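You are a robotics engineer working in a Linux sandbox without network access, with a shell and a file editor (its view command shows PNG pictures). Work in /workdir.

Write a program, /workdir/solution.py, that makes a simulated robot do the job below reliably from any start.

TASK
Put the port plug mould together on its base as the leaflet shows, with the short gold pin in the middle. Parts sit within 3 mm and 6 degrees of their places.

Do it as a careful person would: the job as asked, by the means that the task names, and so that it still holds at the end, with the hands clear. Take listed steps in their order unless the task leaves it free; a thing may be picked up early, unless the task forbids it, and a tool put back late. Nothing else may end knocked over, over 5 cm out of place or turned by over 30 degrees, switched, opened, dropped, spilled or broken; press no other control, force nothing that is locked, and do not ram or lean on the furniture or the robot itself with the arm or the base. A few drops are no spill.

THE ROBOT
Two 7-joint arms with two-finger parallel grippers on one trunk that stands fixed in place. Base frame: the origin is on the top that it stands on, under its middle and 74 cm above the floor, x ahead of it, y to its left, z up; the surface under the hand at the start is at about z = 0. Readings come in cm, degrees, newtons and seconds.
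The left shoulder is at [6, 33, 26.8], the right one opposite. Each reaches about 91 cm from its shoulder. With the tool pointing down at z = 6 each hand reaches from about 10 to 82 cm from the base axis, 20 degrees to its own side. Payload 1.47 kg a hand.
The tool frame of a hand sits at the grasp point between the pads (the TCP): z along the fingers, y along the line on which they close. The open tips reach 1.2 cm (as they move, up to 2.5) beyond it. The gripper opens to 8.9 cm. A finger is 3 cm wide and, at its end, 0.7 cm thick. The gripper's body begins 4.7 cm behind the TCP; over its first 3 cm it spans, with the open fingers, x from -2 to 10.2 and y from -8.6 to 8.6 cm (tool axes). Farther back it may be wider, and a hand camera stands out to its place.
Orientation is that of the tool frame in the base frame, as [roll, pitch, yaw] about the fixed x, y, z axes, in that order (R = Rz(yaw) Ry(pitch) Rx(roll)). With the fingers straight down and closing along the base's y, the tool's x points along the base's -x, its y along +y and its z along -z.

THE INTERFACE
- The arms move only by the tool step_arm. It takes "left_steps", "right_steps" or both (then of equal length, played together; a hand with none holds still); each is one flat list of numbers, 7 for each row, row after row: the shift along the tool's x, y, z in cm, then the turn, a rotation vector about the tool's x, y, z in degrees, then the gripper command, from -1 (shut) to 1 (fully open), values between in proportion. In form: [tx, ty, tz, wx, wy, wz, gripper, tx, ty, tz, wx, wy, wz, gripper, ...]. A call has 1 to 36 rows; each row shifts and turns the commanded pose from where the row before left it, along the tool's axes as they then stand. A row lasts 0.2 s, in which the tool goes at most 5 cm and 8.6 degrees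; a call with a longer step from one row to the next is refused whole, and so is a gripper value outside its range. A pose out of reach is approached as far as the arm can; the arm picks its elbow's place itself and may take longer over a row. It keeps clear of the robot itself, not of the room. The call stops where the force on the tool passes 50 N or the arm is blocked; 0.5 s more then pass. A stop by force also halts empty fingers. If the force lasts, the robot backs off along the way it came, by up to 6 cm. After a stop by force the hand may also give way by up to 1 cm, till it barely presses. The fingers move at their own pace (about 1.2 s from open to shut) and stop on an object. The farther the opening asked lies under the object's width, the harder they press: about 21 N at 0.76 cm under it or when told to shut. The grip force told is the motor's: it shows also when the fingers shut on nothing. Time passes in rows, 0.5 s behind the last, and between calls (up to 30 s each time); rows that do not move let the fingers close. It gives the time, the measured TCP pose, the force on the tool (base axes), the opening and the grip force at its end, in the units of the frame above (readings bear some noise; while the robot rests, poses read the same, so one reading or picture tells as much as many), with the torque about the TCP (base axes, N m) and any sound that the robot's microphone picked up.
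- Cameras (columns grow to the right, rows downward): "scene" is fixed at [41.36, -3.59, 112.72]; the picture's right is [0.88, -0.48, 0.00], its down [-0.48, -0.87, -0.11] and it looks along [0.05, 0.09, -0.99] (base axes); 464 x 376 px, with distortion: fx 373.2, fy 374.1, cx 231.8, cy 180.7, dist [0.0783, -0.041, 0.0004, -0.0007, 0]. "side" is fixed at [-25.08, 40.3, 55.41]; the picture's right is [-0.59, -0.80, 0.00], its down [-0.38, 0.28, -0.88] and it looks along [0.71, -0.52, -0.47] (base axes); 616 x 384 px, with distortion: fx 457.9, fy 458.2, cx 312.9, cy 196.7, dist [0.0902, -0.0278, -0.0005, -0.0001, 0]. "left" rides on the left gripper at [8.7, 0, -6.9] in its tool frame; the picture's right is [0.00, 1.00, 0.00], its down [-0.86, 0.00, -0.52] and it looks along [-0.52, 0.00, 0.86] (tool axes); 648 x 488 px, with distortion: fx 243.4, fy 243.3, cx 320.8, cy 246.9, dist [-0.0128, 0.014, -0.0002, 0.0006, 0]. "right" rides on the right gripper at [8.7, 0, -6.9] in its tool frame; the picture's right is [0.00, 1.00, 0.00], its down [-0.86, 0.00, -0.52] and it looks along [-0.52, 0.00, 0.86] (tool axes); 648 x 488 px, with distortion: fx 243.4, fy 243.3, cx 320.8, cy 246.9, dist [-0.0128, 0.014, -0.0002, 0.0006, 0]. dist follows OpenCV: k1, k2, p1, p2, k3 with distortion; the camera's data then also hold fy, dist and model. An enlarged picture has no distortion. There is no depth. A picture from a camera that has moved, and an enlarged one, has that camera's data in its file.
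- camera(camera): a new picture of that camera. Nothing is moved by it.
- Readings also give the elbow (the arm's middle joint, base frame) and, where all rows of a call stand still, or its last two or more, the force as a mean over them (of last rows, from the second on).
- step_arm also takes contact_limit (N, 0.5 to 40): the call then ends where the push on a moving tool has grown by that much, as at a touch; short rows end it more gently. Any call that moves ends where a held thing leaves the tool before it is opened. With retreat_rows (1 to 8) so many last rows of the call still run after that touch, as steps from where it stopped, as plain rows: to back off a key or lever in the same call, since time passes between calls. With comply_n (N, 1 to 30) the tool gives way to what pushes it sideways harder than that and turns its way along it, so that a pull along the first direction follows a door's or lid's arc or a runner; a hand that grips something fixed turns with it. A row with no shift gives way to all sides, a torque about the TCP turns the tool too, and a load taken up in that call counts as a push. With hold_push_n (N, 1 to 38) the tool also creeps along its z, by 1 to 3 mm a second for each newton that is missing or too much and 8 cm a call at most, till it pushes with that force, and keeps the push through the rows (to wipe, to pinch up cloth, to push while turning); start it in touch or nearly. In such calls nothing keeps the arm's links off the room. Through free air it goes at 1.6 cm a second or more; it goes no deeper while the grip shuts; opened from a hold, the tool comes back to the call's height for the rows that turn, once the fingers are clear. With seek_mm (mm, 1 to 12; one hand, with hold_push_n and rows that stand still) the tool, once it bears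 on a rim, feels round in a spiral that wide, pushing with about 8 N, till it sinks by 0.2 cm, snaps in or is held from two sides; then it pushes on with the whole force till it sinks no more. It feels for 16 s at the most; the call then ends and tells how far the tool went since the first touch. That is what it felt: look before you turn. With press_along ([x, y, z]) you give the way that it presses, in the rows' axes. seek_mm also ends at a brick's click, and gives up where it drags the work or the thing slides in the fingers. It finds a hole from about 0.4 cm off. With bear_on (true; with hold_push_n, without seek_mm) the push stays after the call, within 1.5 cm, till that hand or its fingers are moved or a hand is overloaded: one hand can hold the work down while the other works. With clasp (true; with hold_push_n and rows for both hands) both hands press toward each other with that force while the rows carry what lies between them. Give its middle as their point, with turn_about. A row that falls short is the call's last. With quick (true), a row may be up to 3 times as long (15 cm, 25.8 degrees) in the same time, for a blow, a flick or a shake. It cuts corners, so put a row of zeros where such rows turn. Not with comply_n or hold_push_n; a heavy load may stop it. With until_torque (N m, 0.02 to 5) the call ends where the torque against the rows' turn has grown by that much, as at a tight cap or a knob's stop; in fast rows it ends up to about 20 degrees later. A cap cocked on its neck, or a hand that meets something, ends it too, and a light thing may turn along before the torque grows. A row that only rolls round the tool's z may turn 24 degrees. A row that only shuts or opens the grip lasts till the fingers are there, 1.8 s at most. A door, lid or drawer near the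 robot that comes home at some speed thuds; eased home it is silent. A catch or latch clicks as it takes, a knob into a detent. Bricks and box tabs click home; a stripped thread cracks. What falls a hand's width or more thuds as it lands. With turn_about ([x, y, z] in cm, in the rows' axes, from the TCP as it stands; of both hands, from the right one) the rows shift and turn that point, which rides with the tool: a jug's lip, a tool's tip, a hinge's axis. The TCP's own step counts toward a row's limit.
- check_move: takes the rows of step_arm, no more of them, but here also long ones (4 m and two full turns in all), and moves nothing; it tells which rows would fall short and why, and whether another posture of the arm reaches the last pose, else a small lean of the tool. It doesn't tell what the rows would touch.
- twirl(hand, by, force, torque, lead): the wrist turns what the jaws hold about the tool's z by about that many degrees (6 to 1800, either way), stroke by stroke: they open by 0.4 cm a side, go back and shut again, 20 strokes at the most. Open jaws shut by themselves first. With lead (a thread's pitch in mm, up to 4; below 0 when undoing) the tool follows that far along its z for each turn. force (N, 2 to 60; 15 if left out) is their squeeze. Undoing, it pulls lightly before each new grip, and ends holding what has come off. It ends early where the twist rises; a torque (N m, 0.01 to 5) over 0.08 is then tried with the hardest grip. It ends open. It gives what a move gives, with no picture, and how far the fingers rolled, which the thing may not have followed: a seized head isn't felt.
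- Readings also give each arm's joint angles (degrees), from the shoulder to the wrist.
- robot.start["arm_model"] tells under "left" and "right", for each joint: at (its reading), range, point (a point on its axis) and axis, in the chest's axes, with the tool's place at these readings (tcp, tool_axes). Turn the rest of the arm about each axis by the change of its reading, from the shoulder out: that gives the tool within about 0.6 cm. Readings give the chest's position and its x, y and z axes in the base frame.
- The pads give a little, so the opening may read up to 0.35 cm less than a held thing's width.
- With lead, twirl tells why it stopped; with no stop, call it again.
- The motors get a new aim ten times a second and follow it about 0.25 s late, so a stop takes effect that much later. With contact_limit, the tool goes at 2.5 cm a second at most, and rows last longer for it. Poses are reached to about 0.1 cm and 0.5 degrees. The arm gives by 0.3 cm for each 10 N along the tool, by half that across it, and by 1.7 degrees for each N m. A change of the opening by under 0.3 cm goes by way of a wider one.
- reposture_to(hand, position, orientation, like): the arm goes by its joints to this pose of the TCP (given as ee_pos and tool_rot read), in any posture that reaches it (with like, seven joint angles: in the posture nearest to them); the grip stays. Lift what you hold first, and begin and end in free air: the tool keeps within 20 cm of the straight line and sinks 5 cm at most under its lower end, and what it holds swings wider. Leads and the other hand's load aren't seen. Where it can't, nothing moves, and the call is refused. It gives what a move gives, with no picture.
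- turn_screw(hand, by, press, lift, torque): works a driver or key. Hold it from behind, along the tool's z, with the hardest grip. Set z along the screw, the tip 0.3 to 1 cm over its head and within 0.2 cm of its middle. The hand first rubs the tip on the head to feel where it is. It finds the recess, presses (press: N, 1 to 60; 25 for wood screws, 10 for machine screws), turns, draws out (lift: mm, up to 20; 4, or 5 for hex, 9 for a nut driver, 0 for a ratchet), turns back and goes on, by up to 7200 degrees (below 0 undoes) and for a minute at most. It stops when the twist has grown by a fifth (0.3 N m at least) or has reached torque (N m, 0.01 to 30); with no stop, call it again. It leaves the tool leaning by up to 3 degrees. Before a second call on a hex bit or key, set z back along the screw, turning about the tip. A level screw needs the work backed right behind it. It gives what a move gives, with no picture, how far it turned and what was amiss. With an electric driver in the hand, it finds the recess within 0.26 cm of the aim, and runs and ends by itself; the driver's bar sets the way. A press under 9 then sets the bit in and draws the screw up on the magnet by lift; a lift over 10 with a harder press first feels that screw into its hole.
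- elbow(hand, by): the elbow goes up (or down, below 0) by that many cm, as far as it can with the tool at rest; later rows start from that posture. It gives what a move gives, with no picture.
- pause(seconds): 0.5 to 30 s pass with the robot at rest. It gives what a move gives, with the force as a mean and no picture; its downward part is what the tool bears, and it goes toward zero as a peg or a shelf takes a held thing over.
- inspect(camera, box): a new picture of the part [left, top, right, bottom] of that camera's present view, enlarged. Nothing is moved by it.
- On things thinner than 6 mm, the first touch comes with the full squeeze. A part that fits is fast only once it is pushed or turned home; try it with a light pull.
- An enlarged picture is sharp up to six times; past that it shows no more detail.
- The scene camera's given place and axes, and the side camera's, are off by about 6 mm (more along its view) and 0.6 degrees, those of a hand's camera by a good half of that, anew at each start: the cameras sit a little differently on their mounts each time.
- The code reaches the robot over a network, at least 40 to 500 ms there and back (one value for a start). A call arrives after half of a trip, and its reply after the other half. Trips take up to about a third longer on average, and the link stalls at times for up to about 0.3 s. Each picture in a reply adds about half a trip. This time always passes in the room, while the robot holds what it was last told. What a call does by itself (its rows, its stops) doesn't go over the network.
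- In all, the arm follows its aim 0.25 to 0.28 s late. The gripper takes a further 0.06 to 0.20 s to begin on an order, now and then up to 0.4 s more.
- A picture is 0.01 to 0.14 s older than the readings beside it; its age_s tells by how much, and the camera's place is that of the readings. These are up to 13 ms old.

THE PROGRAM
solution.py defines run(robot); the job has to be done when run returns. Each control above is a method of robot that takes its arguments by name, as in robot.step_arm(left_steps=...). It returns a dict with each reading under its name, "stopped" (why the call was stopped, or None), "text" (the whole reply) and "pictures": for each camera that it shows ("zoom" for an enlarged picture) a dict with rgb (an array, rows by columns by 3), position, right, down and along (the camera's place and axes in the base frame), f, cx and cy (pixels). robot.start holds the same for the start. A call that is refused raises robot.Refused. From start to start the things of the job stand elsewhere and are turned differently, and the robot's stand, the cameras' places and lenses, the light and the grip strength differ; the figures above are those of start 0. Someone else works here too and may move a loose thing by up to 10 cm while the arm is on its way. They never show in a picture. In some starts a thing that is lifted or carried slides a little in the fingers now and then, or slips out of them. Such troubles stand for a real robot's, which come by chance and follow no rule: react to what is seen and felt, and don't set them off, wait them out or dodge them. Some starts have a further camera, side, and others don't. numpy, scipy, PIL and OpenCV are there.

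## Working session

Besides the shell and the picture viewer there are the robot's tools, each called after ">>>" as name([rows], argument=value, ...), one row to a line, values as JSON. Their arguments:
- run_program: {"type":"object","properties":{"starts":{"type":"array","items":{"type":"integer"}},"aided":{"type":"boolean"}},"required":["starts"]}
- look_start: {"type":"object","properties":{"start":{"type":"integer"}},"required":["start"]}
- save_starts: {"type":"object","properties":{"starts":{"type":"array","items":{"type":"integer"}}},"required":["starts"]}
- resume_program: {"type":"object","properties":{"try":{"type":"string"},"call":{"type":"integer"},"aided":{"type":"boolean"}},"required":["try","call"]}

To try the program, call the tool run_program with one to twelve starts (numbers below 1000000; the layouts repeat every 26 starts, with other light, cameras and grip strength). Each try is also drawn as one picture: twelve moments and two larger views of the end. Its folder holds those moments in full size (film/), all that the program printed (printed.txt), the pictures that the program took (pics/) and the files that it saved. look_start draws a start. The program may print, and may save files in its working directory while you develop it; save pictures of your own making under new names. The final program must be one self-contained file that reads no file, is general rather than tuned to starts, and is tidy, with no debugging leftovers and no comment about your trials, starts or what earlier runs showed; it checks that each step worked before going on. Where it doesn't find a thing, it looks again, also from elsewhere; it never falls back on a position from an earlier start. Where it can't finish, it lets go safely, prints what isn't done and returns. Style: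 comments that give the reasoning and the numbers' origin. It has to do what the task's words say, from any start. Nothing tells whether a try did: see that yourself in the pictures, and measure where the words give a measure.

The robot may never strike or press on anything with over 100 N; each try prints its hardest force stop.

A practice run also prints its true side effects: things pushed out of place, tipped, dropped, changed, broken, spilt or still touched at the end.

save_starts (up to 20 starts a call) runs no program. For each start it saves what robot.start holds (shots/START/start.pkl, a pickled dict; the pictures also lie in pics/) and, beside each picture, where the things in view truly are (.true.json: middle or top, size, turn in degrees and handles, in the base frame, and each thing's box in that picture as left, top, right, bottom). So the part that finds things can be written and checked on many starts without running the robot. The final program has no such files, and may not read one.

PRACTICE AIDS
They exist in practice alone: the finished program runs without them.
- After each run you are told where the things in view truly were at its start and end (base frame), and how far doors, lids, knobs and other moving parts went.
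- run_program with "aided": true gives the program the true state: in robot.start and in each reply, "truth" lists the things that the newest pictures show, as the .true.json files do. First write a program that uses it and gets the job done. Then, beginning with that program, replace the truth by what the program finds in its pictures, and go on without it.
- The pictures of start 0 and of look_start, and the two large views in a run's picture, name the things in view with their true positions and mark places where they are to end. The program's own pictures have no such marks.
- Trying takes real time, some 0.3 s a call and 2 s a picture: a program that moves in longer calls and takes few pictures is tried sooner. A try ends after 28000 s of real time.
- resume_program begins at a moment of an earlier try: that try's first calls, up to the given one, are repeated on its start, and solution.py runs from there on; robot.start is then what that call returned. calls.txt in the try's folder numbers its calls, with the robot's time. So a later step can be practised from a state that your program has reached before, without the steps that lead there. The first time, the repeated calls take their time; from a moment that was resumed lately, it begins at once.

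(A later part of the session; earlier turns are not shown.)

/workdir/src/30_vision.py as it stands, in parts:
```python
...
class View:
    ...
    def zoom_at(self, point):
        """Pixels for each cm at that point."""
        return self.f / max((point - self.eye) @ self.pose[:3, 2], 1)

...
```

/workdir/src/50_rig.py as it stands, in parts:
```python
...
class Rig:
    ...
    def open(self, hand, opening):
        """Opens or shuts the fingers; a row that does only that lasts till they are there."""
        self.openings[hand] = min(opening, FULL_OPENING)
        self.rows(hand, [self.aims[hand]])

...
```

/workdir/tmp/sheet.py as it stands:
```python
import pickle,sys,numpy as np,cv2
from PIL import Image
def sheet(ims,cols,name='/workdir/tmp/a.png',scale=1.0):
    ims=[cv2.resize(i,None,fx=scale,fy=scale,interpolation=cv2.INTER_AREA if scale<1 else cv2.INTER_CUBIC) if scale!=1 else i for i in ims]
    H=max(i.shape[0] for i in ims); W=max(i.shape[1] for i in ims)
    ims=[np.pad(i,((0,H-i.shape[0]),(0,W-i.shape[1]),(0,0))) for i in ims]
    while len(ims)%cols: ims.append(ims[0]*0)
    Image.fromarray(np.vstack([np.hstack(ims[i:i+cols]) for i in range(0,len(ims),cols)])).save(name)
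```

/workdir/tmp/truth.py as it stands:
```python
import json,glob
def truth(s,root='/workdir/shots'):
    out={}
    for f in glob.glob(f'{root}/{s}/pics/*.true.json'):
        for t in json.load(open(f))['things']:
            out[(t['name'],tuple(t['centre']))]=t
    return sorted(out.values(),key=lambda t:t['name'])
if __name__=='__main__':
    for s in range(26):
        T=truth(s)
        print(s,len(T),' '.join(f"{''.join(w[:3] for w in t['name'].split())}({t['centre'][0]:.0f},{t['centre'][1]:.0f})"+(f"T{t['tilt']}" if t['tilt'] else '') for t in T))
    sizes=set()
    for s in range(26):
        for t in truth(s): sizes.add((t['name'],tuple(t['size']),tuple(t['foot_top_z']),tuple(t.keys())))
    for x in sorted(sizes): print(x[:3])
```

```bash
cd /workdir; cat src/70_hands.py src/80_job.py
```

```text
# ---------------------------------------------------------------------------
# Handling: taking a part up, setting it down, drawing it along, and seating it
# ---------------------------------------------------------------------------

TOUCH = 4                # N: well over the force readings' noise of about 1 N
# Where to try a part that has landed on a rim. The bores leave 0.5 mm all round, and the hand scatters by as much.
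TAPS = [moved(turn("z", 137.5 * n), (0.04 * math.sqrt(n), 0, 0)) for n in range(14)]


class Handler(Planner):
    def __init__(self, robot):
        super().__init__(robot)
        self.below = None    # while the hand is down on a visit: that visit, and the tool pose at its end

    def move(self, goal):
        """A move through what should be free air, which ends at a touch."""
        stop = self.rig.line(self.hand, goal, contact_limit=TOUCH)
        if stop:
            raise Setback(stop)
        self.rig.sample(self.hand)

    def back_out(self):
        """Leaves a visit by the way that was checked for it."""
        if self.below:
            (visit, end), self.below = self.below, None
            rig, hand = self.rig, self.hand
            rise = end[2, 3] + visit.knee[2] - rig.aims[hand][2, 3]
            stop = rise > 0.1 and rig.line(hand, shift(z=rise) @ rig.aims[hand], pace=0.5)
            if not stop and rise > -0.5 and length(rig.aims[hand][:2, 3] - end[:2, 3]) > 1:
                stop = rig.line(hand, shift(*visit.knee) @ end)
            stop = stop or rig.line(hand, shift(*visit.high) @ end)
            if stop:
                self.below = visit, end
                raise Setback(stop)

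    def come_down(self, part, visit):
        """Brings the open hand to the knee over a loose part, looking again on the way. Gives the tool pose below."""
        rig, hand = self.rig, visit.hand
        # The visit's pose may be one of the part's twins, or a spot on its top.
        twin = inverse(part.resting()) @ visit.pose
        self.park(HANDS[hand == "left"])
        rig.open(hand, visit.opening)
        self.travel(hand, visit.posture)
        self.check_round(hand, part.middle)
        for at_knee in (False, True):
            if part not in self.loose or self.refit(hand, part) is False:
                raise Setback(f"the {part.kind.name} is not where it was")
            self.below = visit, visit.hold.tool(part.pose @ twin)
            if not at_knee:
                self.move(shift(*visit.knee) @ self.below[1])
        return self.below[1]

    def take(self, part, visit):
        rig, hand = self.rig, visit.hand
        end = self.come_down(part, visit)
        self.move(end)
        self.forget(part)
        part.pose = end @ visit.hold.pose
        view = rig.look_at(hand, part)
        found = fit(part, [view], freedom(xy=0.1, yaw=0.5), self.things())
        self.held, self.hold = part, Hold(part.kind, inverse(rig.tool(hand)) @ found.pose, visit.hold.width)
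        # The pads bring the part to their middle.
        self.hold.pose[1, 3] = 0
        rig.open(hand, 0)
        log('gripped', part.kind.name, rig.width(hand), rig.now[hand + '_gripper_force'], self.hold.pose[:3,3]-visit.hold.pose[:3,3])
        self.check_grip()
        self.below = visit, rig.aims[hand]
        self.back_out()
        self.see_held()

    def check_grip(self):
        if self.held and abs(self.rig.width(self.hand) - self.hold.width) > 0.4:
            raise Setback(f"the {self.held.kind.name} is not in the fingers")

    def see_held(self):
        """Measures how the part sits in the fingers."""
        self.check_grip()
        rig, part, hold = self.rig, self.held, self.hold
        view = rig.look_at(self.hand, Thing(part.shape, rig.tool(self.hand) @ hold.pose))
        tool = rig.tool(self.hand)
        part.pose = tool @ hold.pose
        found = fit_held(part, view, tool, self.things())
        log('hold', (inverse(tool) @ found.pose - hold.pose)[:3, 3], twist(inverse(tool) @ found.pose @ inverse(hold.pose)), f'{found.share:.2f}', 'SLID' if found.share < 0.55 or length((found.pose - part.pose)[:3, 3]) > 0.12 else '')
        part.pose, hold.pose = found.pose, inverse(tool) @ found.pose

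    def let_go(self, opening):
        self.held.pose = self.rig.tool(self.hand) @ self.hold.pose
        self.last_seen[self.held.kind] = self.held.middle
        self.held = None
        self.rig.open(self.hand, opening)
        self.below = self.below[0], self.rig.tool(self.hand)
        self.back_out()

    def set_down(self, visit):
        """Sets the held part on the table."""
        rig, hand, part = self.rig, self.hand, self.held
        self.travel(hand, visit.posture)
        self.see_held()
        self.check_round(hand, visit.pose[:3, 3])
        self.below = visit, self.hold.tool(visit.pose)
        self.move(shift(*visit.knee) @ self.below[1])
        self.see_held()
        self.move(shift(z=0.5) @ self.hold.tool(visit.pose))
        # The table takes the part's weight first, so a light push shows that it is down.
        rig.line(hand, shift(z=-1) @ rig.aims[hand], pace=0.15, contact_limit=TOUCH)
        self.check_grip()
        self.let_go(visit.opening)
        part.foot = 0.0
        self.loose.append(part)
        if self.refit(hand, part) is False:
            self.fallen.add(part.kind)

    def drag(self, part, visit, way):
        """Presses on a flat part and draws it along. The finger tips hold much better than the table, at 0.35."""
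        rig, hand = self.rig, visit.hand
        end = self.come_down(part, visit)
        self.move(shift(z=0.3) @ end)
        rig.line(hand, shift(z=-1.2) @ rig.aims[hand], pace=0.15, contact_limit=TOUCH)
        start, down = rig.tool(hand), (-rig.aims[hand][2, :3]).tolist()
        rig.line(hand, shift(*way) @ rig.aims[hand], pace=0.4, hold_push_n=7, press_along=down)
        part.pose = shift(*(rig.tool(hand) - start)[:2, 3]) @ part.pose
        # The push has left the arm's own aim under the hand, and only a free hand shows where it is.
        rig.line(hand, shift(z=1.2) @ rig.aims[hand], pace=0.5)
        rig.sample(hand)
        self.back_out()
        if self.refit(hand, part) is False:
            self.spot_parts(hand)

    def host_of(self, step):
        return next(part for part in [self.base] + self.placed if part.kind is step.host)

    def see_mould(self, host):
        """Measures the base and the host anew, since each posture has its own small error. Gives the picture."""
        view = self.rig.look_at(self.hand, host)
        for thing in dict.fromkeys((self.base, host)) if view else ():
            others = self.things(thing) + [self.held] * bool(self.held)
            found = fit(thing, [view], freedom(xy=0.1, z=0.03, yaw=0.3), others)
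            if found.share > 0.6 and found.count > 20:
                if thing is self.base:
                    self.rebase(found.pose)
                thing.pose = found.pose
        return view

    def line_up(self, step, visit):
        """The tool pose that has the held part on its seat, from new pictures of both."""
        host = self.host_of(step)
        self.see_held()
        self.see_mould(host)
        seat = moved(host.pose, (step.x, 0, step.foot - host.foot))
        # The visit says which way round; the planned ways are multiples of 30 degrees.
        yaw = yaw_of(host.pose) + 30 * round(yaw_of(inverse(self.table) @ visit.pose) / 30)
        end = self.hold.tool(flat(*seat[:2], yaw, seat[2]))
        self.below = visit, end
        return end

    def seat(self, step, visit):
        """Lines the held part up over its seat, from high up and again from nearby, and sets it there."""
        planned = moved(self.hold.tool(visit.pose), (0, 0, -10))
        self.travel(self.hand, visit.posture)
        for rise in (1.2, 0.3):
            end = self.line_up(step, visit)
            # A part that has only slid down leaves the hand more room; one that has swung shifts the hand's body.
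            if length((moved(end, (0, 0, -10)) - planned)[:2]) > 0.6:
                raise Setback(f"the {step.kind.name} has swung, so the hand's way must be checked again")
            self.move(shift(z=step.entry - step.foot + rise) @ end)
        self.push_home(step, visit, end)
        self.let_go(visit.opening)

    def push_home(self, step, visit, end):
        """Lowers the part till it bears on its seat. Where it catches, it is lifted a little and tried again."""
        rig, hand = self.rig, self.hand
        tare, depth, is_pin = rig.felt(hand), step.entry - step.foot, step.kind in PINS

        def lower(aim, height, pace, limit):
            """Gives how high over its seat the part stays, and the aim that a push from the side asks for, if any."""
            stop = rig.line(hand, shift(z=height) @ aim, pace=pace, contact_limit=limit)
            push = (rig.felt(hand) - tare)[:2]
            self.check_grip()
            off = (rig.tool(hand) - end)[:3, 3]
            log('lowered', step.kind.name, _p(inverse(self.table) @ rig.tool(hand) @ self.hold.pose), 'off', off[:2], f'left {off[2]:.2f} of {depth:.1f}', bool(stop), rig.now[hand + '_force'] - tare)
            return off[2], [shift(*off[:2] + 0.04 * push / length(push)) @ end] if length(push) > 1.5 else []

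        # At the entry it may meet a rim or a loose pin's tip, so the push is light.
        aim = end
        for tap in TAPS:
            left, asked = lower(aim, max(depth - 0.5, -0.25), 0.2, TOUCH if is_pin else 7)
            if left < depth - 0.22:
                break
            if is_pin and 0 < left - depth < 0.3:
                self.correct_depth(left - depth)
            rig.line(hand, shift(z=0.3) @ rig.aims[hand])
            end = self.line_up(step, visit)
            aim = next(iter(asked), shift(*tap) @ end)
            rig.line(hand, shift(z=depth + 0.3) @ aim)
        else:
            raise Setback(f"the {step.kind.name} doesn't go in")
        # A pin's head is home by now. Other parts only rub from here on, or catch 0.8 cm or more over their seats.
        aim = next(iter(asked), aim)
        for tap in TAPS[1:9]:
            if is_pin:
                return
            left, asked = lower(aim, -0.25, 0.5, 12)
            if left < 0.35:
                return
            rig.line(hand, shift(z=0.3) @ rig.aims[hand])
            aim = next(iter(asked), shift(*tap) @ end)
            rig.line(hand, shift(z=left + 0.3) @ aim)
        raise Setback(f"the {step.kind.name} doesn't go home")

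    def correct_depth(self, lower):
        """Touch has shown the held part to hang lower than thought: it is that much farther along the line of sight."""
        foot = self.hold.pose[:3, 3]
        sight = foot - (self.rig.lenses[self.hand] @ self.rig.mounts[self.hand])[:3, 3]
        self.hold.pose = shift(*sight * lower / -(sight @ self.hold.pose[:3, 2])) @ self.hold.pose

    def check_seat(self, step):
        """Whether the hand's camera shows the part on its seat; if so, it counts as placed."""
        host = self.host_of(step)
        view = self.see_mould(host)
        if view is None:
            return False
        part = Part(step.kind, host.pose @ shift(step.x, 0, step.foot - host.foot), step.foot)
        found = fit(part, [view], freedom(xy=0.1, z=0.03 * step.kind.radius, yaw=0 if step.kind.round else 1), self.things())
        log('seated', part.kind.name, (inverse(part.pose) @ found.pose)[:3, 3], found.share, found.count, colour_share(Part(part.kind, found.pose), view, self.things()))
        if found.share < 0.55 or length(found.pose[:3, 3] - part.pose[:3, 3]) > 0.25:
            return False
        part.pose = found.pose
        self.placed.append(part)
        return True


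# ---------------------------------------------------------------------------
# The job
# ---------------------------------------------------------------------------

class Job(Handler):
    def __init__(self, robot):
        super().__init__(robot)
        self.near_seat = False    # whether a part has left the fingers where it may have come onto its seat
        self.tries = 0            # to seat the part from its present hold
        self.searches = 0

    def prepare(self):
        self.find_room()
        # The arm farther from the wall has more room, so it comes last and stays for the survey.
        for hand in sorted(HANDS, key=lambda hand: -moved(inverse(self.table), self.rig.chains[hand].shoulder)[1]):
            self.calibrate(hand)
        self.survey()

    def advance(self, step):
        """Does the next thing toward this step. Gives whether the step is done."""
        if self.held:
            visit = self.held.kind is step.kind and self.tries < 3 and self.seat_visit(self.hand, step, self.hold)
            if not visit:
                self.put_away()
                return False
            self.tries += 1
            self.seat(step, visit)
            self.near_seat = True
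        if self.near_seat:
            self.near_seat = False
            return self.seek_on_mould(step)
        self.survey(step.kind)
        if not any(part.kind is step.kind for part in self.loose):
            self.searches += 1
            raise (Setback if self.searches % 2 else Stuck)(f"the {step.kind.name} is not to be found")
        move, self.tries = self.choose(step), 0
        log('=== MOVE', move.part.kind.name, move.up.hand, _p(move.part.pose), 'tool', _p(move.up.hold.tool(move.up.pose)), 'drag' if move.way is not None else 'put' if move.down else 'seat')
        if move.way is not None:
            self.drag(move.part, move.up, move.way)
        else:
            self.take(move.part, move.up)
            if move.down:
                self.set_down(self.visit(self.hand, None, [move.down.pose], self.hold) or move.down)
        return False

    def put_away(self):
        """Sets the held part down, to be taken afresh."""
        step = next(step for step in STEPS if step.kind is self.held.kind)
        for moves in range(1, len(self.held.kind.rests) + 1):
            visit = self.table_visit(self.hand, step, self.held, self.hold, moves)
            if visit:
                return self.set_down(visit)
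        raise Setback(f"no place to set the {self.held.kind.name} down")

    def seek_on_mould(self, step):
        """Whether the part is on its seat, as seen from where the hand is or else from both long sides."""
        if self.check_seat(step):
            return True
        seat = moved(self.table, (step.x, 0, step.foot))
        for headings in (range(-120, 0, 30), range(30, 121, 30)):
            if self.aim_camera(self.hand, seat, 25, [(heading, 0) for heading in headings]) and self.check_seat(step):
                return True
        self.fallen.add(step.kind)
        return False

    def recover(self):
        """After a setback: takes note of a part that has left the fingers, and gets the hand clear."""
        self.rig.rest()
        try:
            self.check_grip()
        except Setback:
            part, self.held = self.held, None
            place = self.rig.tool(self.hand)[:3, 3]
            self.last_seen[part.kind] = place
            self.fallen.add(part.kind)
            self.near_seat = length(place[:2] - self.table[:2, 3]) < 10
            # Shut fingers might still catch on it.
            self.rig.open(self.hand, self.below[0].opening if self.below else FULL_OPENING)
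        self.back_out()

    def do(self, step):
        """A step takes two to six actions; the rest of the rounds are for setbacks."""
        reasons = ["it takes too many moves"]
        for _ in range(24):
            try:
                if self.advance(step):
                    return
            except Setback as setback:
                reasons.append(str(setback))
                log('SETBACK', setback); print('setback', step.kind.name, str(setback)[:100])
                for _ in range(2):
                    with contextlib.suppress(Setback):
                        self.recover()
                        break
                if reasons.count(reasons[-1]) > 5:
                    break
        raise Stuck(reasons[-1])

    def finish(self):
        """Leaves the hands empty and clear."""
        for action in (self.recover, lambda: self.held and self.put_away(), *[functools.partial(self.park, hand) for hand in HANDS]):
            with contextlib.suppress(Setback):
                action()


def run(robot):
    job = Job(robot)
    try:
        job.prepare()
        for step in STEPS:
            job.do(step)
    except (Setback, Stuck) as setback:
        print(f"Stopped: {setback}. Not fitted: {', '.join(step.kind.name for step in STEPS[len(job.placed):])}.")
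    else:
        print("The mould is put together.")
    if job.hand:
        job.finish()
```

```bash
cd /workdir; cat dev/debug.py dev/lib.py dev/build.py dev/fake.py; cat dev/exp8.py; ls dev tmp | head -120
```

```text
# ---- development only: logging ----
import time as _time, pickle as _pickle, os as _os, sys as _sys
np.set_printoptions(precision=2,suppress=True,linewidth=200)
_LOG=open('log.txt','w'); _os.makedirs('fits',exist_ok=True); _N=[0,0]; _RIG=[None]
def log(*a):
    print(f'[{_N[0]} t{_RIG[0].now["time"] if _RIG[0] else 0:.0f} c{_time.process_time():.0f}]',*a,file=_LOG,flush=True)
def _p(T): return f'({T[0,3]:.2f},{T[1,3]:.2f},{T[2,3]:.2f} yaw{yaw_of(T):.1f} lean{min(lean_of(T),180-lean_of(T)):.1f})'
class _Spy:
    def __init__(s,robot): s.r=robot; s.start=robot.start; s.Refused=robot.Refused
    def __getattr__(s,name):
        f=getattr(s.r,name)
        def call(**k):
            _N[0]+=1
            try: r=f(**k)
            except s.r.Refused as e:
                log("REFUSED",name,e,np.round(k.get("like",0))); raise
            odd={a:b for a,b in r.items() if a not in s.start and 'mean force' not in a and 'joints allow' not in a and 'stopped' not in a and b is not None}
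            if odd and name not in('camera','inspect'): log('  reply',odd)
            if r.get('truth'): s.truth=r['truth']
            return r
        return call
_init=Rig.__init__
def _i(s,robot): _init(s,_Spy(robot)); _RIG[0]=s
Rig.__init__=_i
_rows=Rig.rows
def _r(s,hand,poses,**k):
    stop=_rows(s,hand,poses,**k); T=s.tool(hand); n=s.now
    log(f'rows {hand[0]} n{len(poses)}',k or '',_p(T),'off',T[:3,3]-poses[-1][:3,3],twist(T@inverse(poses[-1])),'F',n[hand+'_force'],'w',n[hand+'_gripper_width'],'q',s.posture(hand).round(0).astype(int),(stop or '')[:110])
    return stop
Rig.rows=_r
_swing=Rig.swing
def _s(s,hand,goal,*a):
    n=_N[0]; stop=_swing(s,hand,goal,*a); T=s.tool(hand)
    log(f'swing {hand[0]} x{_N[0]-n}',_p(T),'off',T[:3,3]-s.aims[hand][:3,3],'q',s.posture(hand).round(0).astype(int),'dq',(s.posture(hand)-goal).round(0).astype(int),'F',s.now[hand+'_force'],'w',s.now[hand+'_gripper_width'],stop or '')
    return stop
Rig.swing=_s
_look=Rig.look
def _l(s,camera,points=None):
    v=_look(s,camera,points)
    if v is not None: v.n=_N[0]; v.cam=camera; v.readings={k:x for k,x in s.now.items() if k not in('pictures','text','truth','arm_model')}; v.mount=s.mounts[camera].copy()
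    if v is not None: _pickle.dump((v.cam,v.readings,v.mount,v.told),open(f'fits/{v.n:04d}.pkl','wb'))
    return v
Rig.look=_l
_fit=fit
def _name(shape): return next((k.name for k in [BASE,RACK]+[s.kind for s in STEPS] if k.shape is shape),'other').replace(' ','_')
def fit(thing,views,loose,others=(),reach=0.3,about=None,mount=None):
    f=_fit(thing,views,loose,others,reach,about,mount)
    log('fit',_name(thing.shape),[getattr(v,'n',0) for v in views],_p(f.pose),'d',f.pose[:3,3]-thing.pose[:3,3],twist(f.pose@inverse(thing.pose)),f'share {f.share:.2f} n{f.count}',*((mount[:3,3],twist(mount)) if mount is not None else ()))
    if len(views)==1 and getattr(views[0],'n',0):
        v=views[0]; im=v.rgb.copy(); P,uv,n=outline(Thing(thing.shape,f.pose),v,others)
        if len(P):
            g,ok=nearest_edges(v,uv,n,2)
            for p,o in zip(uv,ok&(abs(g)<1.2)): cv2.circle(im,(int(p[0]*16),int(p[1]*16)),20,(0,255,0) if o else (255,0,255),-1,cv2.LINE_AA,4)
        _N[1]+=1; cv2.putText(im,f'{v.n} {_name(thing.shape)} {f.share:.2f}',(5,24),0,0.8,(255,255,0),2)
        cv2.imwrite(f'fits/{v.n:04d}_{_N[1]:04d}_{_name(thing.shape)}.jpg',im[...,::-1])
    return f
class _P(_pickle.Pickler):
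    def __init__(s,f):
        super().__init__(f); G=globals(); s.ids={id(v):k for k,v in G.items() if isinstance(v,(Kind,Shape)) or (isinstance(v,type) and v.__module__==Kind.__module__)}
        s.ids.update({id(v.shape):k+'.shape' for k,v in G.items() if isinstance(v,Kind)}); s.ids.update({id(x):f'STEPS[{i}]' for i,x in enumerate(STEPS)})
    def persistent_id(s,o): return 'None' if isinstance(o,_Spy) else s.ids.get(id(o))
class _U(_pickle.Unpickler):
    def persistent_load(s,k): return eval(k,globals())
def _vs(s): d=dict(s.__dict__); d.update(_slopes={},_colours=None,_covered=None); return d
View.__getstate__=_vs
def _dump(o,name):
    with open(name,'wb') as f: _P(f).dump(o)
def _load(name): return _U(open(name,'rb')).load()
import glob,sys,pickle,time,os
sys.path.insert(0,'/workdir/tmp')
from PIL import Image
for _f in sorted(glob.glob('/workdir/src/[1-8]*.py')): exec(compile(open(_f).read(),_f,'exec'))
from truth import truth
from sheet import sheet
np.set_printoptions(precision=3,suppress=True,linewidth=170)
def draw(view,things,others=(),im=None,scale=1):
    if im is None: im=cv2.resize(view.rgb,None,fx=scale,fy=scale,interpolation=cv2.INTER_CUBIC)
    for t in things:
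        P,uv,n=outline(t,view,[o for o in others if o is not t])
        if not len(P): continue
        g,f=nearest_edges(view,uv,n,2)
        for p,o in zip((uv+0.5)*scale-0.5,f&(abs(g)<1.2)): cv2.circle(im,(int(p[0]*16),int(p[1]*16)),14,(0,255,0) if o else (255,0,255),-1,cv2.LINE_AA,4)
    return im
def fit_dims(make,dims,free,pose,views,loose,others=(),reach=0.15,rounds=6,per_view=False):
    """alternate pose fit and linear dims fit (joint GN with numeric jacobian)"""
    dims=dict(dims); poses=[pose.copy() for v in views]
    for it in range(rounds):
        R=[];G=[];W=[]; nv=len(views); nd=len(free)
        for k,v in enumerate(views):
            pose=poses[k]; sh=make(**dims); eye=moved(inverse(pose),v.eye); L,_=sh.edges(eye); A=moved(pose,L)
            P,uv,n=outline(Thing(sh,pose),v,others)
            idx=np.array([np.argmin(length(A-p)) for p in P])
            w=max(2,reach*v.zoom_at(pose[:3,3])*0.6**it); g,f=nearest_edges(v,uv,n,w)
            pull=np.einsum('ni,nij->nj',n,v.flow(P)); row=np.zeros((len(P),nd+6*nv))
            for j,name in enumerate(free):
                for e in (1e-4,-1e-4):
                    d=dict(dims); d[name]+=e; L2=make(**d).edges(eye)[0]
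                    if len(L2)==len(L): break
                row[:,j]=(pull*((moved(pose,L2)-A)[idx]/e)).sum(1)
            kk=k if per_view else 0
            row[:,nd+6*kk:nd+6*kk+6]=np.hstack([pull,cross(P-pose[:3,3],pull)])
            R.append(row[f]);G.append(g[f]);W.append(np.full(f.sum(),max(.5,w/4)))
        R=np.vstack(R);G=np.concatenate(G);W=np.concatenate(W); st=np.r_[np.full(nd,1/0.3**2),np.tile(1/loose**2,nv)]; x=np.zeros(len(st))
        for _ in range(8):
            w=R.T/(W**2+(G-R@x)**2); x=np.linalg.solve(w@R+np.diag(st),w@G)
        for j,name in enumerate(free): dims[name]+=x[j]
        for k in range(nv):
            kk=k if per_view else 0; poses[k]=nudged(poses[k],x[nd+6*kk:nd+6*kk+6],poses[k][:3,3])
    print(make.__name__,{k:round(float(dims[k]),3) for k in free},'mad',np.median(abs(G-R@x)).round(2),'at',poses[0][:3,3],round(yaw_of(poses[0]),2))
    return dims,poses
def body(d,chains,r=None,own=None):
    r=r or d; out=[Thing(MAST)]
    for h in HANDS:
        q=np.array([r[h+'_joint angles']]); T=frame(Rotation.from_euler('xyz',r[h+'_tool_rot'],degrees=True).as_matrix(),r[h+'_ee_pos'])
        out.append(Thing(Shape(balls=np.c_[chains[h].balls(q)[0],chains[h].radii])))
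        out.append(Thing((fingers_and_nose if h==own else gripper)(r[h+'_gripper_width']),T))
    return out
def start_views(s):
    d=pickle.load(open(f'/workdir/shots/{s}/start.pkl','rb')); C={h:Chain(d,h) for h in HANDS}
    return d,C,{c:View(p,np.eye(4),body(d,C,own=c)) for c,p in d['pictures'].items()}
PAL=np.array([(170,130,90),(30,30,30),(128,128,128),(240,240,240),(0,80,255),(0,160,0),(255,0,0),(255,255,0),(255,110,0)],np.uint8)
NAMES={'cavity plate':CAVITY,'core insert':INSERT,'core plate':CORE,'cover plate':COVER,'ejector pin':STEEL_PIN,'ejector plate':EJECTOR,'locating ring':RING,'retainer plate':RETAINER,'return spring':SPRING,'spacer block':SPACER,'sprue bush':BUSH,'sprue puller':GOLD_PIN}
def true_parts(T):
    return [Part(NAMES[t['name']],flat(*t['centre'][:2],t['yaw'],t['foot_top_z'][0])) for t in T if t['name'] in NAMES]
import json
class Run:
    """views of a debug run, by call number"""
        s.path=path=glob.glob(f'/workdir/runs/{path}*')[0]; n=int(path.split('start')[1])
        s.start=pickle.load(open(f'/workdir/shots/{n%26}/start.pkl','rb')); s.chains={h:Chain(s.start,h) for h in HANDS}
        pics=[f for f in sorted(glob.glob(path+'/pics/*.png'),key=lambda f:int(os.path.basename(f).split('_')[0])) if not os.path.basename(f).startswith('000_')]
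        pk=sorted(glob.glob(path+'/fits/*.pkl')); s.pics={int(os.path.basename(p)[:4]):f for p,f in zip(pk,pics)}
        s.first={c:View(s.picture(f'{path}/pics/000_{c}.png'),np.eye(4),[]) for c in ('left','right','scene')}
    def picture(s,f):
        d=json.load(open(f[:-3]+'json')); d['rgb']=np.array(Image.open(f).convert('RGB')); return d
    def view(s,n):
        cam,r,mount=pickle.load(open(f'{s.path}/fits/{n:04d}.pkl','rb'))[:3]
        d=pickle.load(open(f'{s.path}/fits/{n:04d}.pkl','rb'))
        v=View(s.picture(s.pics[n]),mount,body(s.start,s.chains,r,cam),s.first[cam].wood[:2],d[3] if len(d)>3 else None); v.r=r; v.cam=cam; v.mount=mount
        v.tool=frame(Rotation.from_euler('xyz',r[cam+'_tool_rot'],degrees=True).as_matrix(),r[cam+'_ee_pos']) if cam in HANDS else None
        return v
import glob,sys
src=''.join(open(f).read() for f in sorted(glob.glob('/workdir/src/[0-9]*.py')))
for t in sys.argv[1:]: src+='\n\n'+open(f'/workdir/dev/{t}.py').read()
compile(src,'s','exec'); open('/workdir/solution.py','w').write(src); print(len(src.splitlines()),'lines')
exec(open('/workdir/dev/lib.py').read())
B=pickle.load(open('/workdir/tmp/bases.pkl','rb')); Lf=pickle.load(open('/workdir/tmp/leaf.pkl','rb'))
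class FakeRobot:
    def __init__(s,n): s.start=pickle.load(open(f'/workdir/shots/{n}/start.pkl','rb'))
def fake(n,cls=None):
    s=(cls or Planner)(FakeRobot(n))
    s.base.pose=B[n] if (inverse(B[n])@Lf[n])[1,3]>0 else B[n]@turn('z',180)
    lp=flat(*Lf[n][:2,3],yaw_of(Lf[n])); s.room=[Thing(LEAFLET,lp@LEAFLET_STANCE),Thing(LEAFLET_FOOT,lp),Thing(MAST)]
    s.loose=true_parts(truth(n)); pins=[p for p in s.loose if p.kind in PINS]; P=np.array([p.pose[:2,3] for p in pins])
    for p in pins: p.foot=2.6
    g=[p for p in pins if p.kind is GOLD_PIN][0]; o=[p for p in pins if p is not g]
    d=o[0].pose[:2,3]-g.pose[:2,3]; d/=length(d); V=s.rig.first.values()
    cands=[Part(RACK,flat(*(P.mean(0)+k*d),math.degrees(math.atan2(d[1],d[0])))) for k in (-2.25,-.75,.75,2.25)]
    cands=[c for c in cands if all(min(length(moved(c.pose,(x,0,0))[:2]-p) for x,_ in RACK_HOLES)<0.5 for p in P)]
    rack=max(cands,key=lambda c:sum(np.nansum(v.coloured(moved(c.pose,grid([-8,-7,7,8],[-1.5,1.5],[4])),('white','grey'))-.5) for v in V))
    s.loose.append(rack)
    for h in HANDS: put(s,h,PARKED)
    return s
def put(s,h,q):
    T=s.rig.chains[h].tools(q[None])[0]; s.rig.now=dict(s.rig.now); s.rig.now[h+'_joint angles']=q; s.rig.now[h+'_ee_pos']=T[:3,3]; s.rig.now[h+'_tool_rot']=Rotation.from_matrix(T[:3,:3]).as_euler('xyz',degrees=True)
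def tilt_of(v): return round(180-lean_of(v.hold.tool(v.pose)))
# ---- experiment: drop the parts and take pictures of where they land ----
def run(robot):
    job=Job(robot); rig=job.rig; job.prepare(); rng=np.random.default_rng(int(_os.getcwd().split('start')[-1]))
    parts=[p for p in job.loose if p.kind is not RACK]; parts.sort(key=lambda p:(p.kind.radius>4)+rng.random()*1.3); k=0
    for part in parts:
        if part not in job.loose: continue
        try:
            up=next((v for g in holds(part)[:2] for h in g for hand in sorted(HANDS,key=lambda h:h!=job.hand) for v in [job.visit(hand,part,part.twins(),h)] if v),None)
            if not up: continue
            job.take(part,up); hand=job.hand; T=rig.aims[hand]
            share=rng.uniform(0.15,0.7) if rng.random()<0.7 else None
            to=job.table[:3,3]-T[:3,3]; to[2]=0
            way=to*share if share else to*(1-rng.uniform(0,7)/length(to))
            low=rng.random()<0.4; sp=job.space(hand); shape=job.hold.laden(gripper(rig.width(hand)))
            n=max(int(length(way)/3),2)
            for dz in ((-8,0) if low else (0,)):
                line=np.array([shift(*(way*s),)@shift(z=dz)@T for s in np.linspace(0,1,n+1)])
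                ok=sp.hand_gaps(line,shape,0.8).min()>0 and sp.follow(rig.posture(hand),line,shape) is not None
                if ok: break
            if not ok: line=np.array([T]*3); dz=0
            rig.line(hand,line[0]); numbers=[]; prev=rig.aims[hand]
            for i,p in enumerate(line[1:]):
                st=inverse(prev)@p; prev=p; numbers+=[*st[:3,3],0,0,0,1 if i>=len(line)-3 else -1]
            rig.now=rig.robot.step_arm(**{hand+'_steps':[float(x) for x in numbers]}); rig.aims[hand]=rig.tool(hand); job.held=None; rig.open(hand,FULL_OPENING)
            if dz: rig.line(hand,shift(z=8)@rig.aims[hand])
            rig.now=rig.robot.pause(seconds=2); at=rig.tool(hand)[:3,3]*(1,1,0)
            rig.look(hand); name=[a for a,b in NAMES.items() if b is part.kind][0]
            mine=lambda:min([t for t in rig.robot.truth if t['name']==name and not any(p.kind is part.kind and length(p.middle-t['centre'])<0.7 for p in job.loose+done)],key=lambda t:length(np.array(t['centre'])-at),default=None)
            t=mine(); point=(np.array(t['centre'])*(1,1,0)+np.append(rng.normal(size=2)*2.5,0) if t else at)+(0,0,2); views=[]
            for hs in (range(-110,-49,20),range(-20,21,20),range(50,111,20)):
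                if job.aim_camera(hand,point,30,[(h,tl) for h in hs for tl in (0,-10)]):
                    views.append(rig.look(hand,point+grid([-11,11],[-11,11],[0]))); t=mine() or t
            log('DROP',k,part.kind.name,'low' if dz else 'high','at',at,'way',way,t,len(views)); print('DROP',k,part.kind.name,'low' if dz else 'high',at.round(0),t and (t['centre'],t['tilt'],t['yaw']))
            _dump(dict(kind=part.kind,views=views,point=point,things=job.things(),room=job.room[:3],truth=t,all=rig.robot.truth,table=job.table),f'drop{k:02d}.pkl'); k+=1
            if t:
                r=max(part.kind.radius,part.kind.height/2)*0.8; c=t['centre']
                job.room=job.room+[Thing(Shape(rods=[(c[0],c[1],r,0,t['foot_top_z'][1])]))]; done.append(Part(part.kind,shift(*c)@shift(z=-part.kind.height/2)))
        except Setback as e:
            log('SETBACK',e)
            with contextlib.suppress(Setback): job.recover()
            if job.held: job.held=None; rig.open(job.hand,FULL_OPENING)
done=[]
Scene.spot_parts_=Scene.spot_parts
def _cr(s,hand,place): pass
Scene.check_round=_cr
NAMES={'cavity plate':CAVITY,'core insert':INSERT,'core plate':CORE,'cover plate':COVER,'ejector pin':STEEL_PIN,'ejector plate':EJECTOR,'locating ring':RING,'retainer plate':RETAINER,'return spring':SPRING,'spacer block':SPACER,'sprue bush':BUSH,'sprue puller':GOLD_PIN}
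dev:
build.py
debug.py
ed.py
exp1.py
exp2.py
exp3.py
exp4.py
exp5.py
exp6.py
exp7.py
exp8.py
fake.py
fit0.py
kin0.py
lib.py
meas.py
mini.py

tmp:
a.png
armov.py
b.png
bases.pkl
c22.pkl
c5.pkl
carve.pkl
carve.py
col.py
col0.pkl
col43.pkl
e1.py
e2.py
e3.py
e4.py
ev.sh
gov.py
held.py
leaf.pkl
m22.pkl
mon.sh
mon.txt
mont.py
o1.txt
o2.txt
scene0.png
scene1.png
scene2.png
sheet.py
show.py
spheres.py
t1.py
t10.py
t11.py
t12.py
t13.py
t14.py
t15.py
t16.py
t2.py
t20.py
t21.py
t22.py
t23.py
t24.py
t25.py
t26.py
t27.py
t28.py
t29.py
t3.py
t30.py
t31.py
t32.py
t33.py
t34.py
t35.py
t36.py
t37.py
t4.py
t40.py
t41.py
t42.py
t43.py
t44.py
t5.py
t6.py
t7.py
t8.py
t9.py
top.py
truth.py
```

```bash
cd /workdir; for s in 40 68 31 75; do echo == $s; cat runs/020_start$s/printed.txt | cut -c1-220; done; ls runs/020_start40
```

```text
== 40
DROP 0 ejector pin high [52.  6.  0.] ([62.5, -1.4, 0.6], 93, 35.0)
DROP 1 ejector pin high [50.  7.  0.] ([53.9, 3.9, 0.6], 93, 11.0)
DROP 2 spring high [54. -6.  0.] ([57.1, -2.0, 0.8], 90, -10.0)
DROP 3 core insert low [35.  6.  0.] ([32.1, 8.8, 1.0], 0, -174.0)
DROP 4 spacer block high [66. -8.  0.] ([71.2, -9.0, 2.3], 0, -149.0)
DROP 5 core insert low [51. -3.  0.] ([61.6, 4.6, 1.0], 100, 140.0)
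DROP 6 gold pin high [52.  7.  0.] ([59.7, 3.9, 0.6], 93, -175.0)
DROP 7 spacer block low [41.  8.  0.] ([37.2, 11.7, 2.8], 90, -69.0)
DROP 8 cover plate high [43. -6.  0.] ([45.0, -10.5, 0.6], 0, -3.0)
DROP 9 cavity plate high [ 31. -10.   0.] ([30.0, -12.1, 1.1], 0, 117.0)
== 68
DROP 0 core insert high [30. 10.  0.] ([29.0, 2.3, 0.9], 99, 125.0)
DROP 1 gold pin low [32.  5.  0.] ([31.3, 0.2, 6.8], 0, -156.0)
DROP 2 ejector pin high [29.  1.  0.] ([22.9, 0.8, 0.6], 93, -117.0)
DROP 3 locating ring high [29.  4.  0.] ([18.4, 5.6, 1.5], 25, 100.0)
DROP 4 spacer block high [  8. -11.   0.] ([8.3, -10.7, 2.3], 0, -114.0)
DROP 5 spring high [31. -1.  0.] ([30.7, -4.2, 1.2], 0, 102.0)
DROP 6 retainer plate low [56. 42.  0.] ([58.2, 46.5, 0.5], 0, 65.0)
DROP 7 sprue bush high [36. 13.  0.] ([34.2, 14.3, 3.9], 180, -5.0)
DROP 8 cavity plate high [37. 18.  0.] ([40.4, 24.9, 2.4], 168, 164.0)
DROP 9 ejector plate high [56. 21.  0.] ([62.0, 22.3, 1.6], 22, -41.0)
DROP 10 core plate high [46. 15.  0.] ([54.8, 15.8, 0.9], 0, -127.0)
== 31
DROP 0 spacer block low [37.  0.  0.] ([26.1, -1.0, 2.3], 0, 170.0)
DROP 1 spacer block high [48. -3.  0.] ([46.8, -11.0, 1.3], 90, -12.0)
DROP 2 locating ring high [46.  2.  0.] ([39.2, 4.9, 1.6], 28, 82.0)
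DROP 3 ejector pin high [46. -2.  0.] ([48.4, -4.0, 2.0], 90, 127.0)
DROP 4 core insert high [48. -8.  0.] ([53.1, -14.9, 1.0], 0, -63.0)
DROP 5 spring high [28. -7.  0.] ([24.6, -8.1, 5.2], 0, -149.0)
DROP 6 spring high [36. -2.  0.] ([31.3, -2.6, 1.2], 0, 91.0)
DROP 7 gold pin low [42. -6.  0.] ([37.4, -6.0, 0.6], 94, -175.0)
DROP 8 cover plate high [49. 10.  0.] ([49.2, 13.2, 0.6], 0, -160.0)
DROP 9 ejector pin high [45. -5.  0.] ([46.1, -5.9, 0.6], 93, 108.0)
DROP 10 core plate low [58. -7.  0.] ([62.1, -13.3, 1.4], 11, 160.0)
DROP 11 ejector plate high [51.  1.  0.] ([68.6, 1.2, 2.8], 90, -9.0)
DROP 12 cavity plate high [64. 19.  0.] ([70.0, 24.8, 1.1], 0, -81.0)
== 75
DROP 0 spring high [35.  4.  0.] ([29.4, 9.5, 0.8], 90, 11.0)
DROP 1 gold pin low [38. -1.  0.] ([35.1, -7.4, 0.6], 94, -170.0)
DROP 2 ejector pin high [34. -3.  0.] ([30.7, -5.3, 1.7], 72, 60.0)
DROP 3 spring high [25. -4.  0.] ([7.4, 0.4, 0.8], 90, 70.0)
DROP 4 spacer block high [34.  3.  0.] ([32.9, 11.6, 1.3], 90, 14.0)
DROP 5 ejector pin high [ 29. -17.   0.] ([19.6, -21.9, 0.6], 93, -66.0)
DROP 6 core insert high [35. -0.  0.] ([25.1, -9.4, 1.0], 100, 102.0)
DROP 7 cover plate high [42. -4.  0.] ([44.2, -6.0, 1.8], 14, -16.0)
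DROP 8 cavity plate low [46. 12.  0.] ([48.3, 16.1, 1.1], 0, 135.0)
DROP 9 spacer block high [35.  0.  0.] ([34.4, -11.8, 1.3], 90, -22.0)
DROP 10 core insert low [27. -4.  0.] ([21.6, -5.6, 1.0], 0, -30.0)
DROP 11 core plate high [50. -5.  0.] ([54.8, -10.3, 1.6], 15, 41.0)
DROP 12 ejector plate high [42.  1.  0.] ([15.4, 12.2, 0.6], 180, -172.0)
calls.txt
drop00.pkl
drop01.pkl
drop02.pkl
drop03.pkl
drop04.pkl
drop05.pkl
drop06.pkl
drop07.pkl
drop08.pkl
drop09.pkl
film
film.png
fits
log.txt
pics
printed.txt
solution.py
```

View /workdir/start0/pics/000_scene.png

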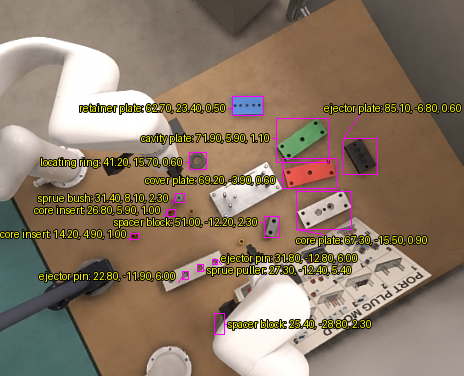

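```bash
cd /workdir; cp -r src src_bak4; cat >> dev/lib.py <<'EOF'
class _U(pickle.Unpickler):
    def persistent_load(s,k): return eval(k,globals())
def _load(name): return _U(open(name,'rb')).load()
def drops():
    for f in sorted(glob.glob('/workdir/runs/020_*/drop*.pkl')):
        yield f.split('start')[1].replace('/drop','_')[:-4],_load(f)
EOF
cat tmp/sheet.py; cat > tmp/t50.py <<'EOF'
exec(open('/workdir/dev/lib.py').read())
D=dict(drops()); ims=[]
for k in sys.argv[1:]:
    d=D[k]; print(k,d['kind'].name,d['truth'],len(d['views']),[round(v.zoom_at(d['point']),1) for v in d['views']])
    ims+=[v.rgb for v in d['views']]
sheet(ims,3)
EOF
export OMP_NUM_THREADS=1; python3 tmp/t50.py 31_03 75_02 68_03
```

```text
import pickle,sys,numpy as np,cv2
from PIL import Image
def sheet(ims,cols,name='/workdir/tmp/a.png',scale=1.0):
    ims=[cv2.resize(i,None,fx=scale,fy=scale,interpolation=cv2.INTER_AREA if scale<1 else cv2.INTER_CUBIC) if scale!=1 else i for i in ims]
    H=max(i.shape[0] for i in ims); W=max(i.shape[1] for i in ims)
    ims=[np.pad(i,((0,H-i.shape[0]),(0,W-i.shape[1]),(0,0))) for i in ims]
    while len(ims)%cols: ims.append(ims[0]*0)
    Image.fromarray(np.vstack([np.hstack(ims[i:i+cols]) for i in range(0,len(ims),cols)])).save(name)
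31_03 ejector pin {'name': 'ejector pin', 'centre': [48.4, -4.0, 2.0], 'size': [1.4, 1.4, 6.8], 'yaw': 127.0, 'tilt': 90, 'foot_top_z': [1.0, 3.0]} 3 [np.float64(16.2), np.float64(18.4), np.float64(21.6)]
75_02 ejector pin {'name': 'ejector pin', 'centre': [30.7, -5.3, 1.7], 'size': [1.4, 1.4, 6.8], 'yaw': 60.0, 'tilt': 72, 'foot_top_z': [-0.2, 3.5]} 3 [np.float64(22.1), np.float64(16.6), np.float64(19.3)]
68_03 locating ring {'name': 'locating ring', 'centre': [18.4, 5.6, 1.5], 'size': [5.0, 5.0, 1.1], 'yaw': 100.0, 'tilt': 25, 'foot_top_z': [-0.2, 3.3]} 3 [np.float64(17.5), np.float64(20.7), np.float64(19.3)]
```

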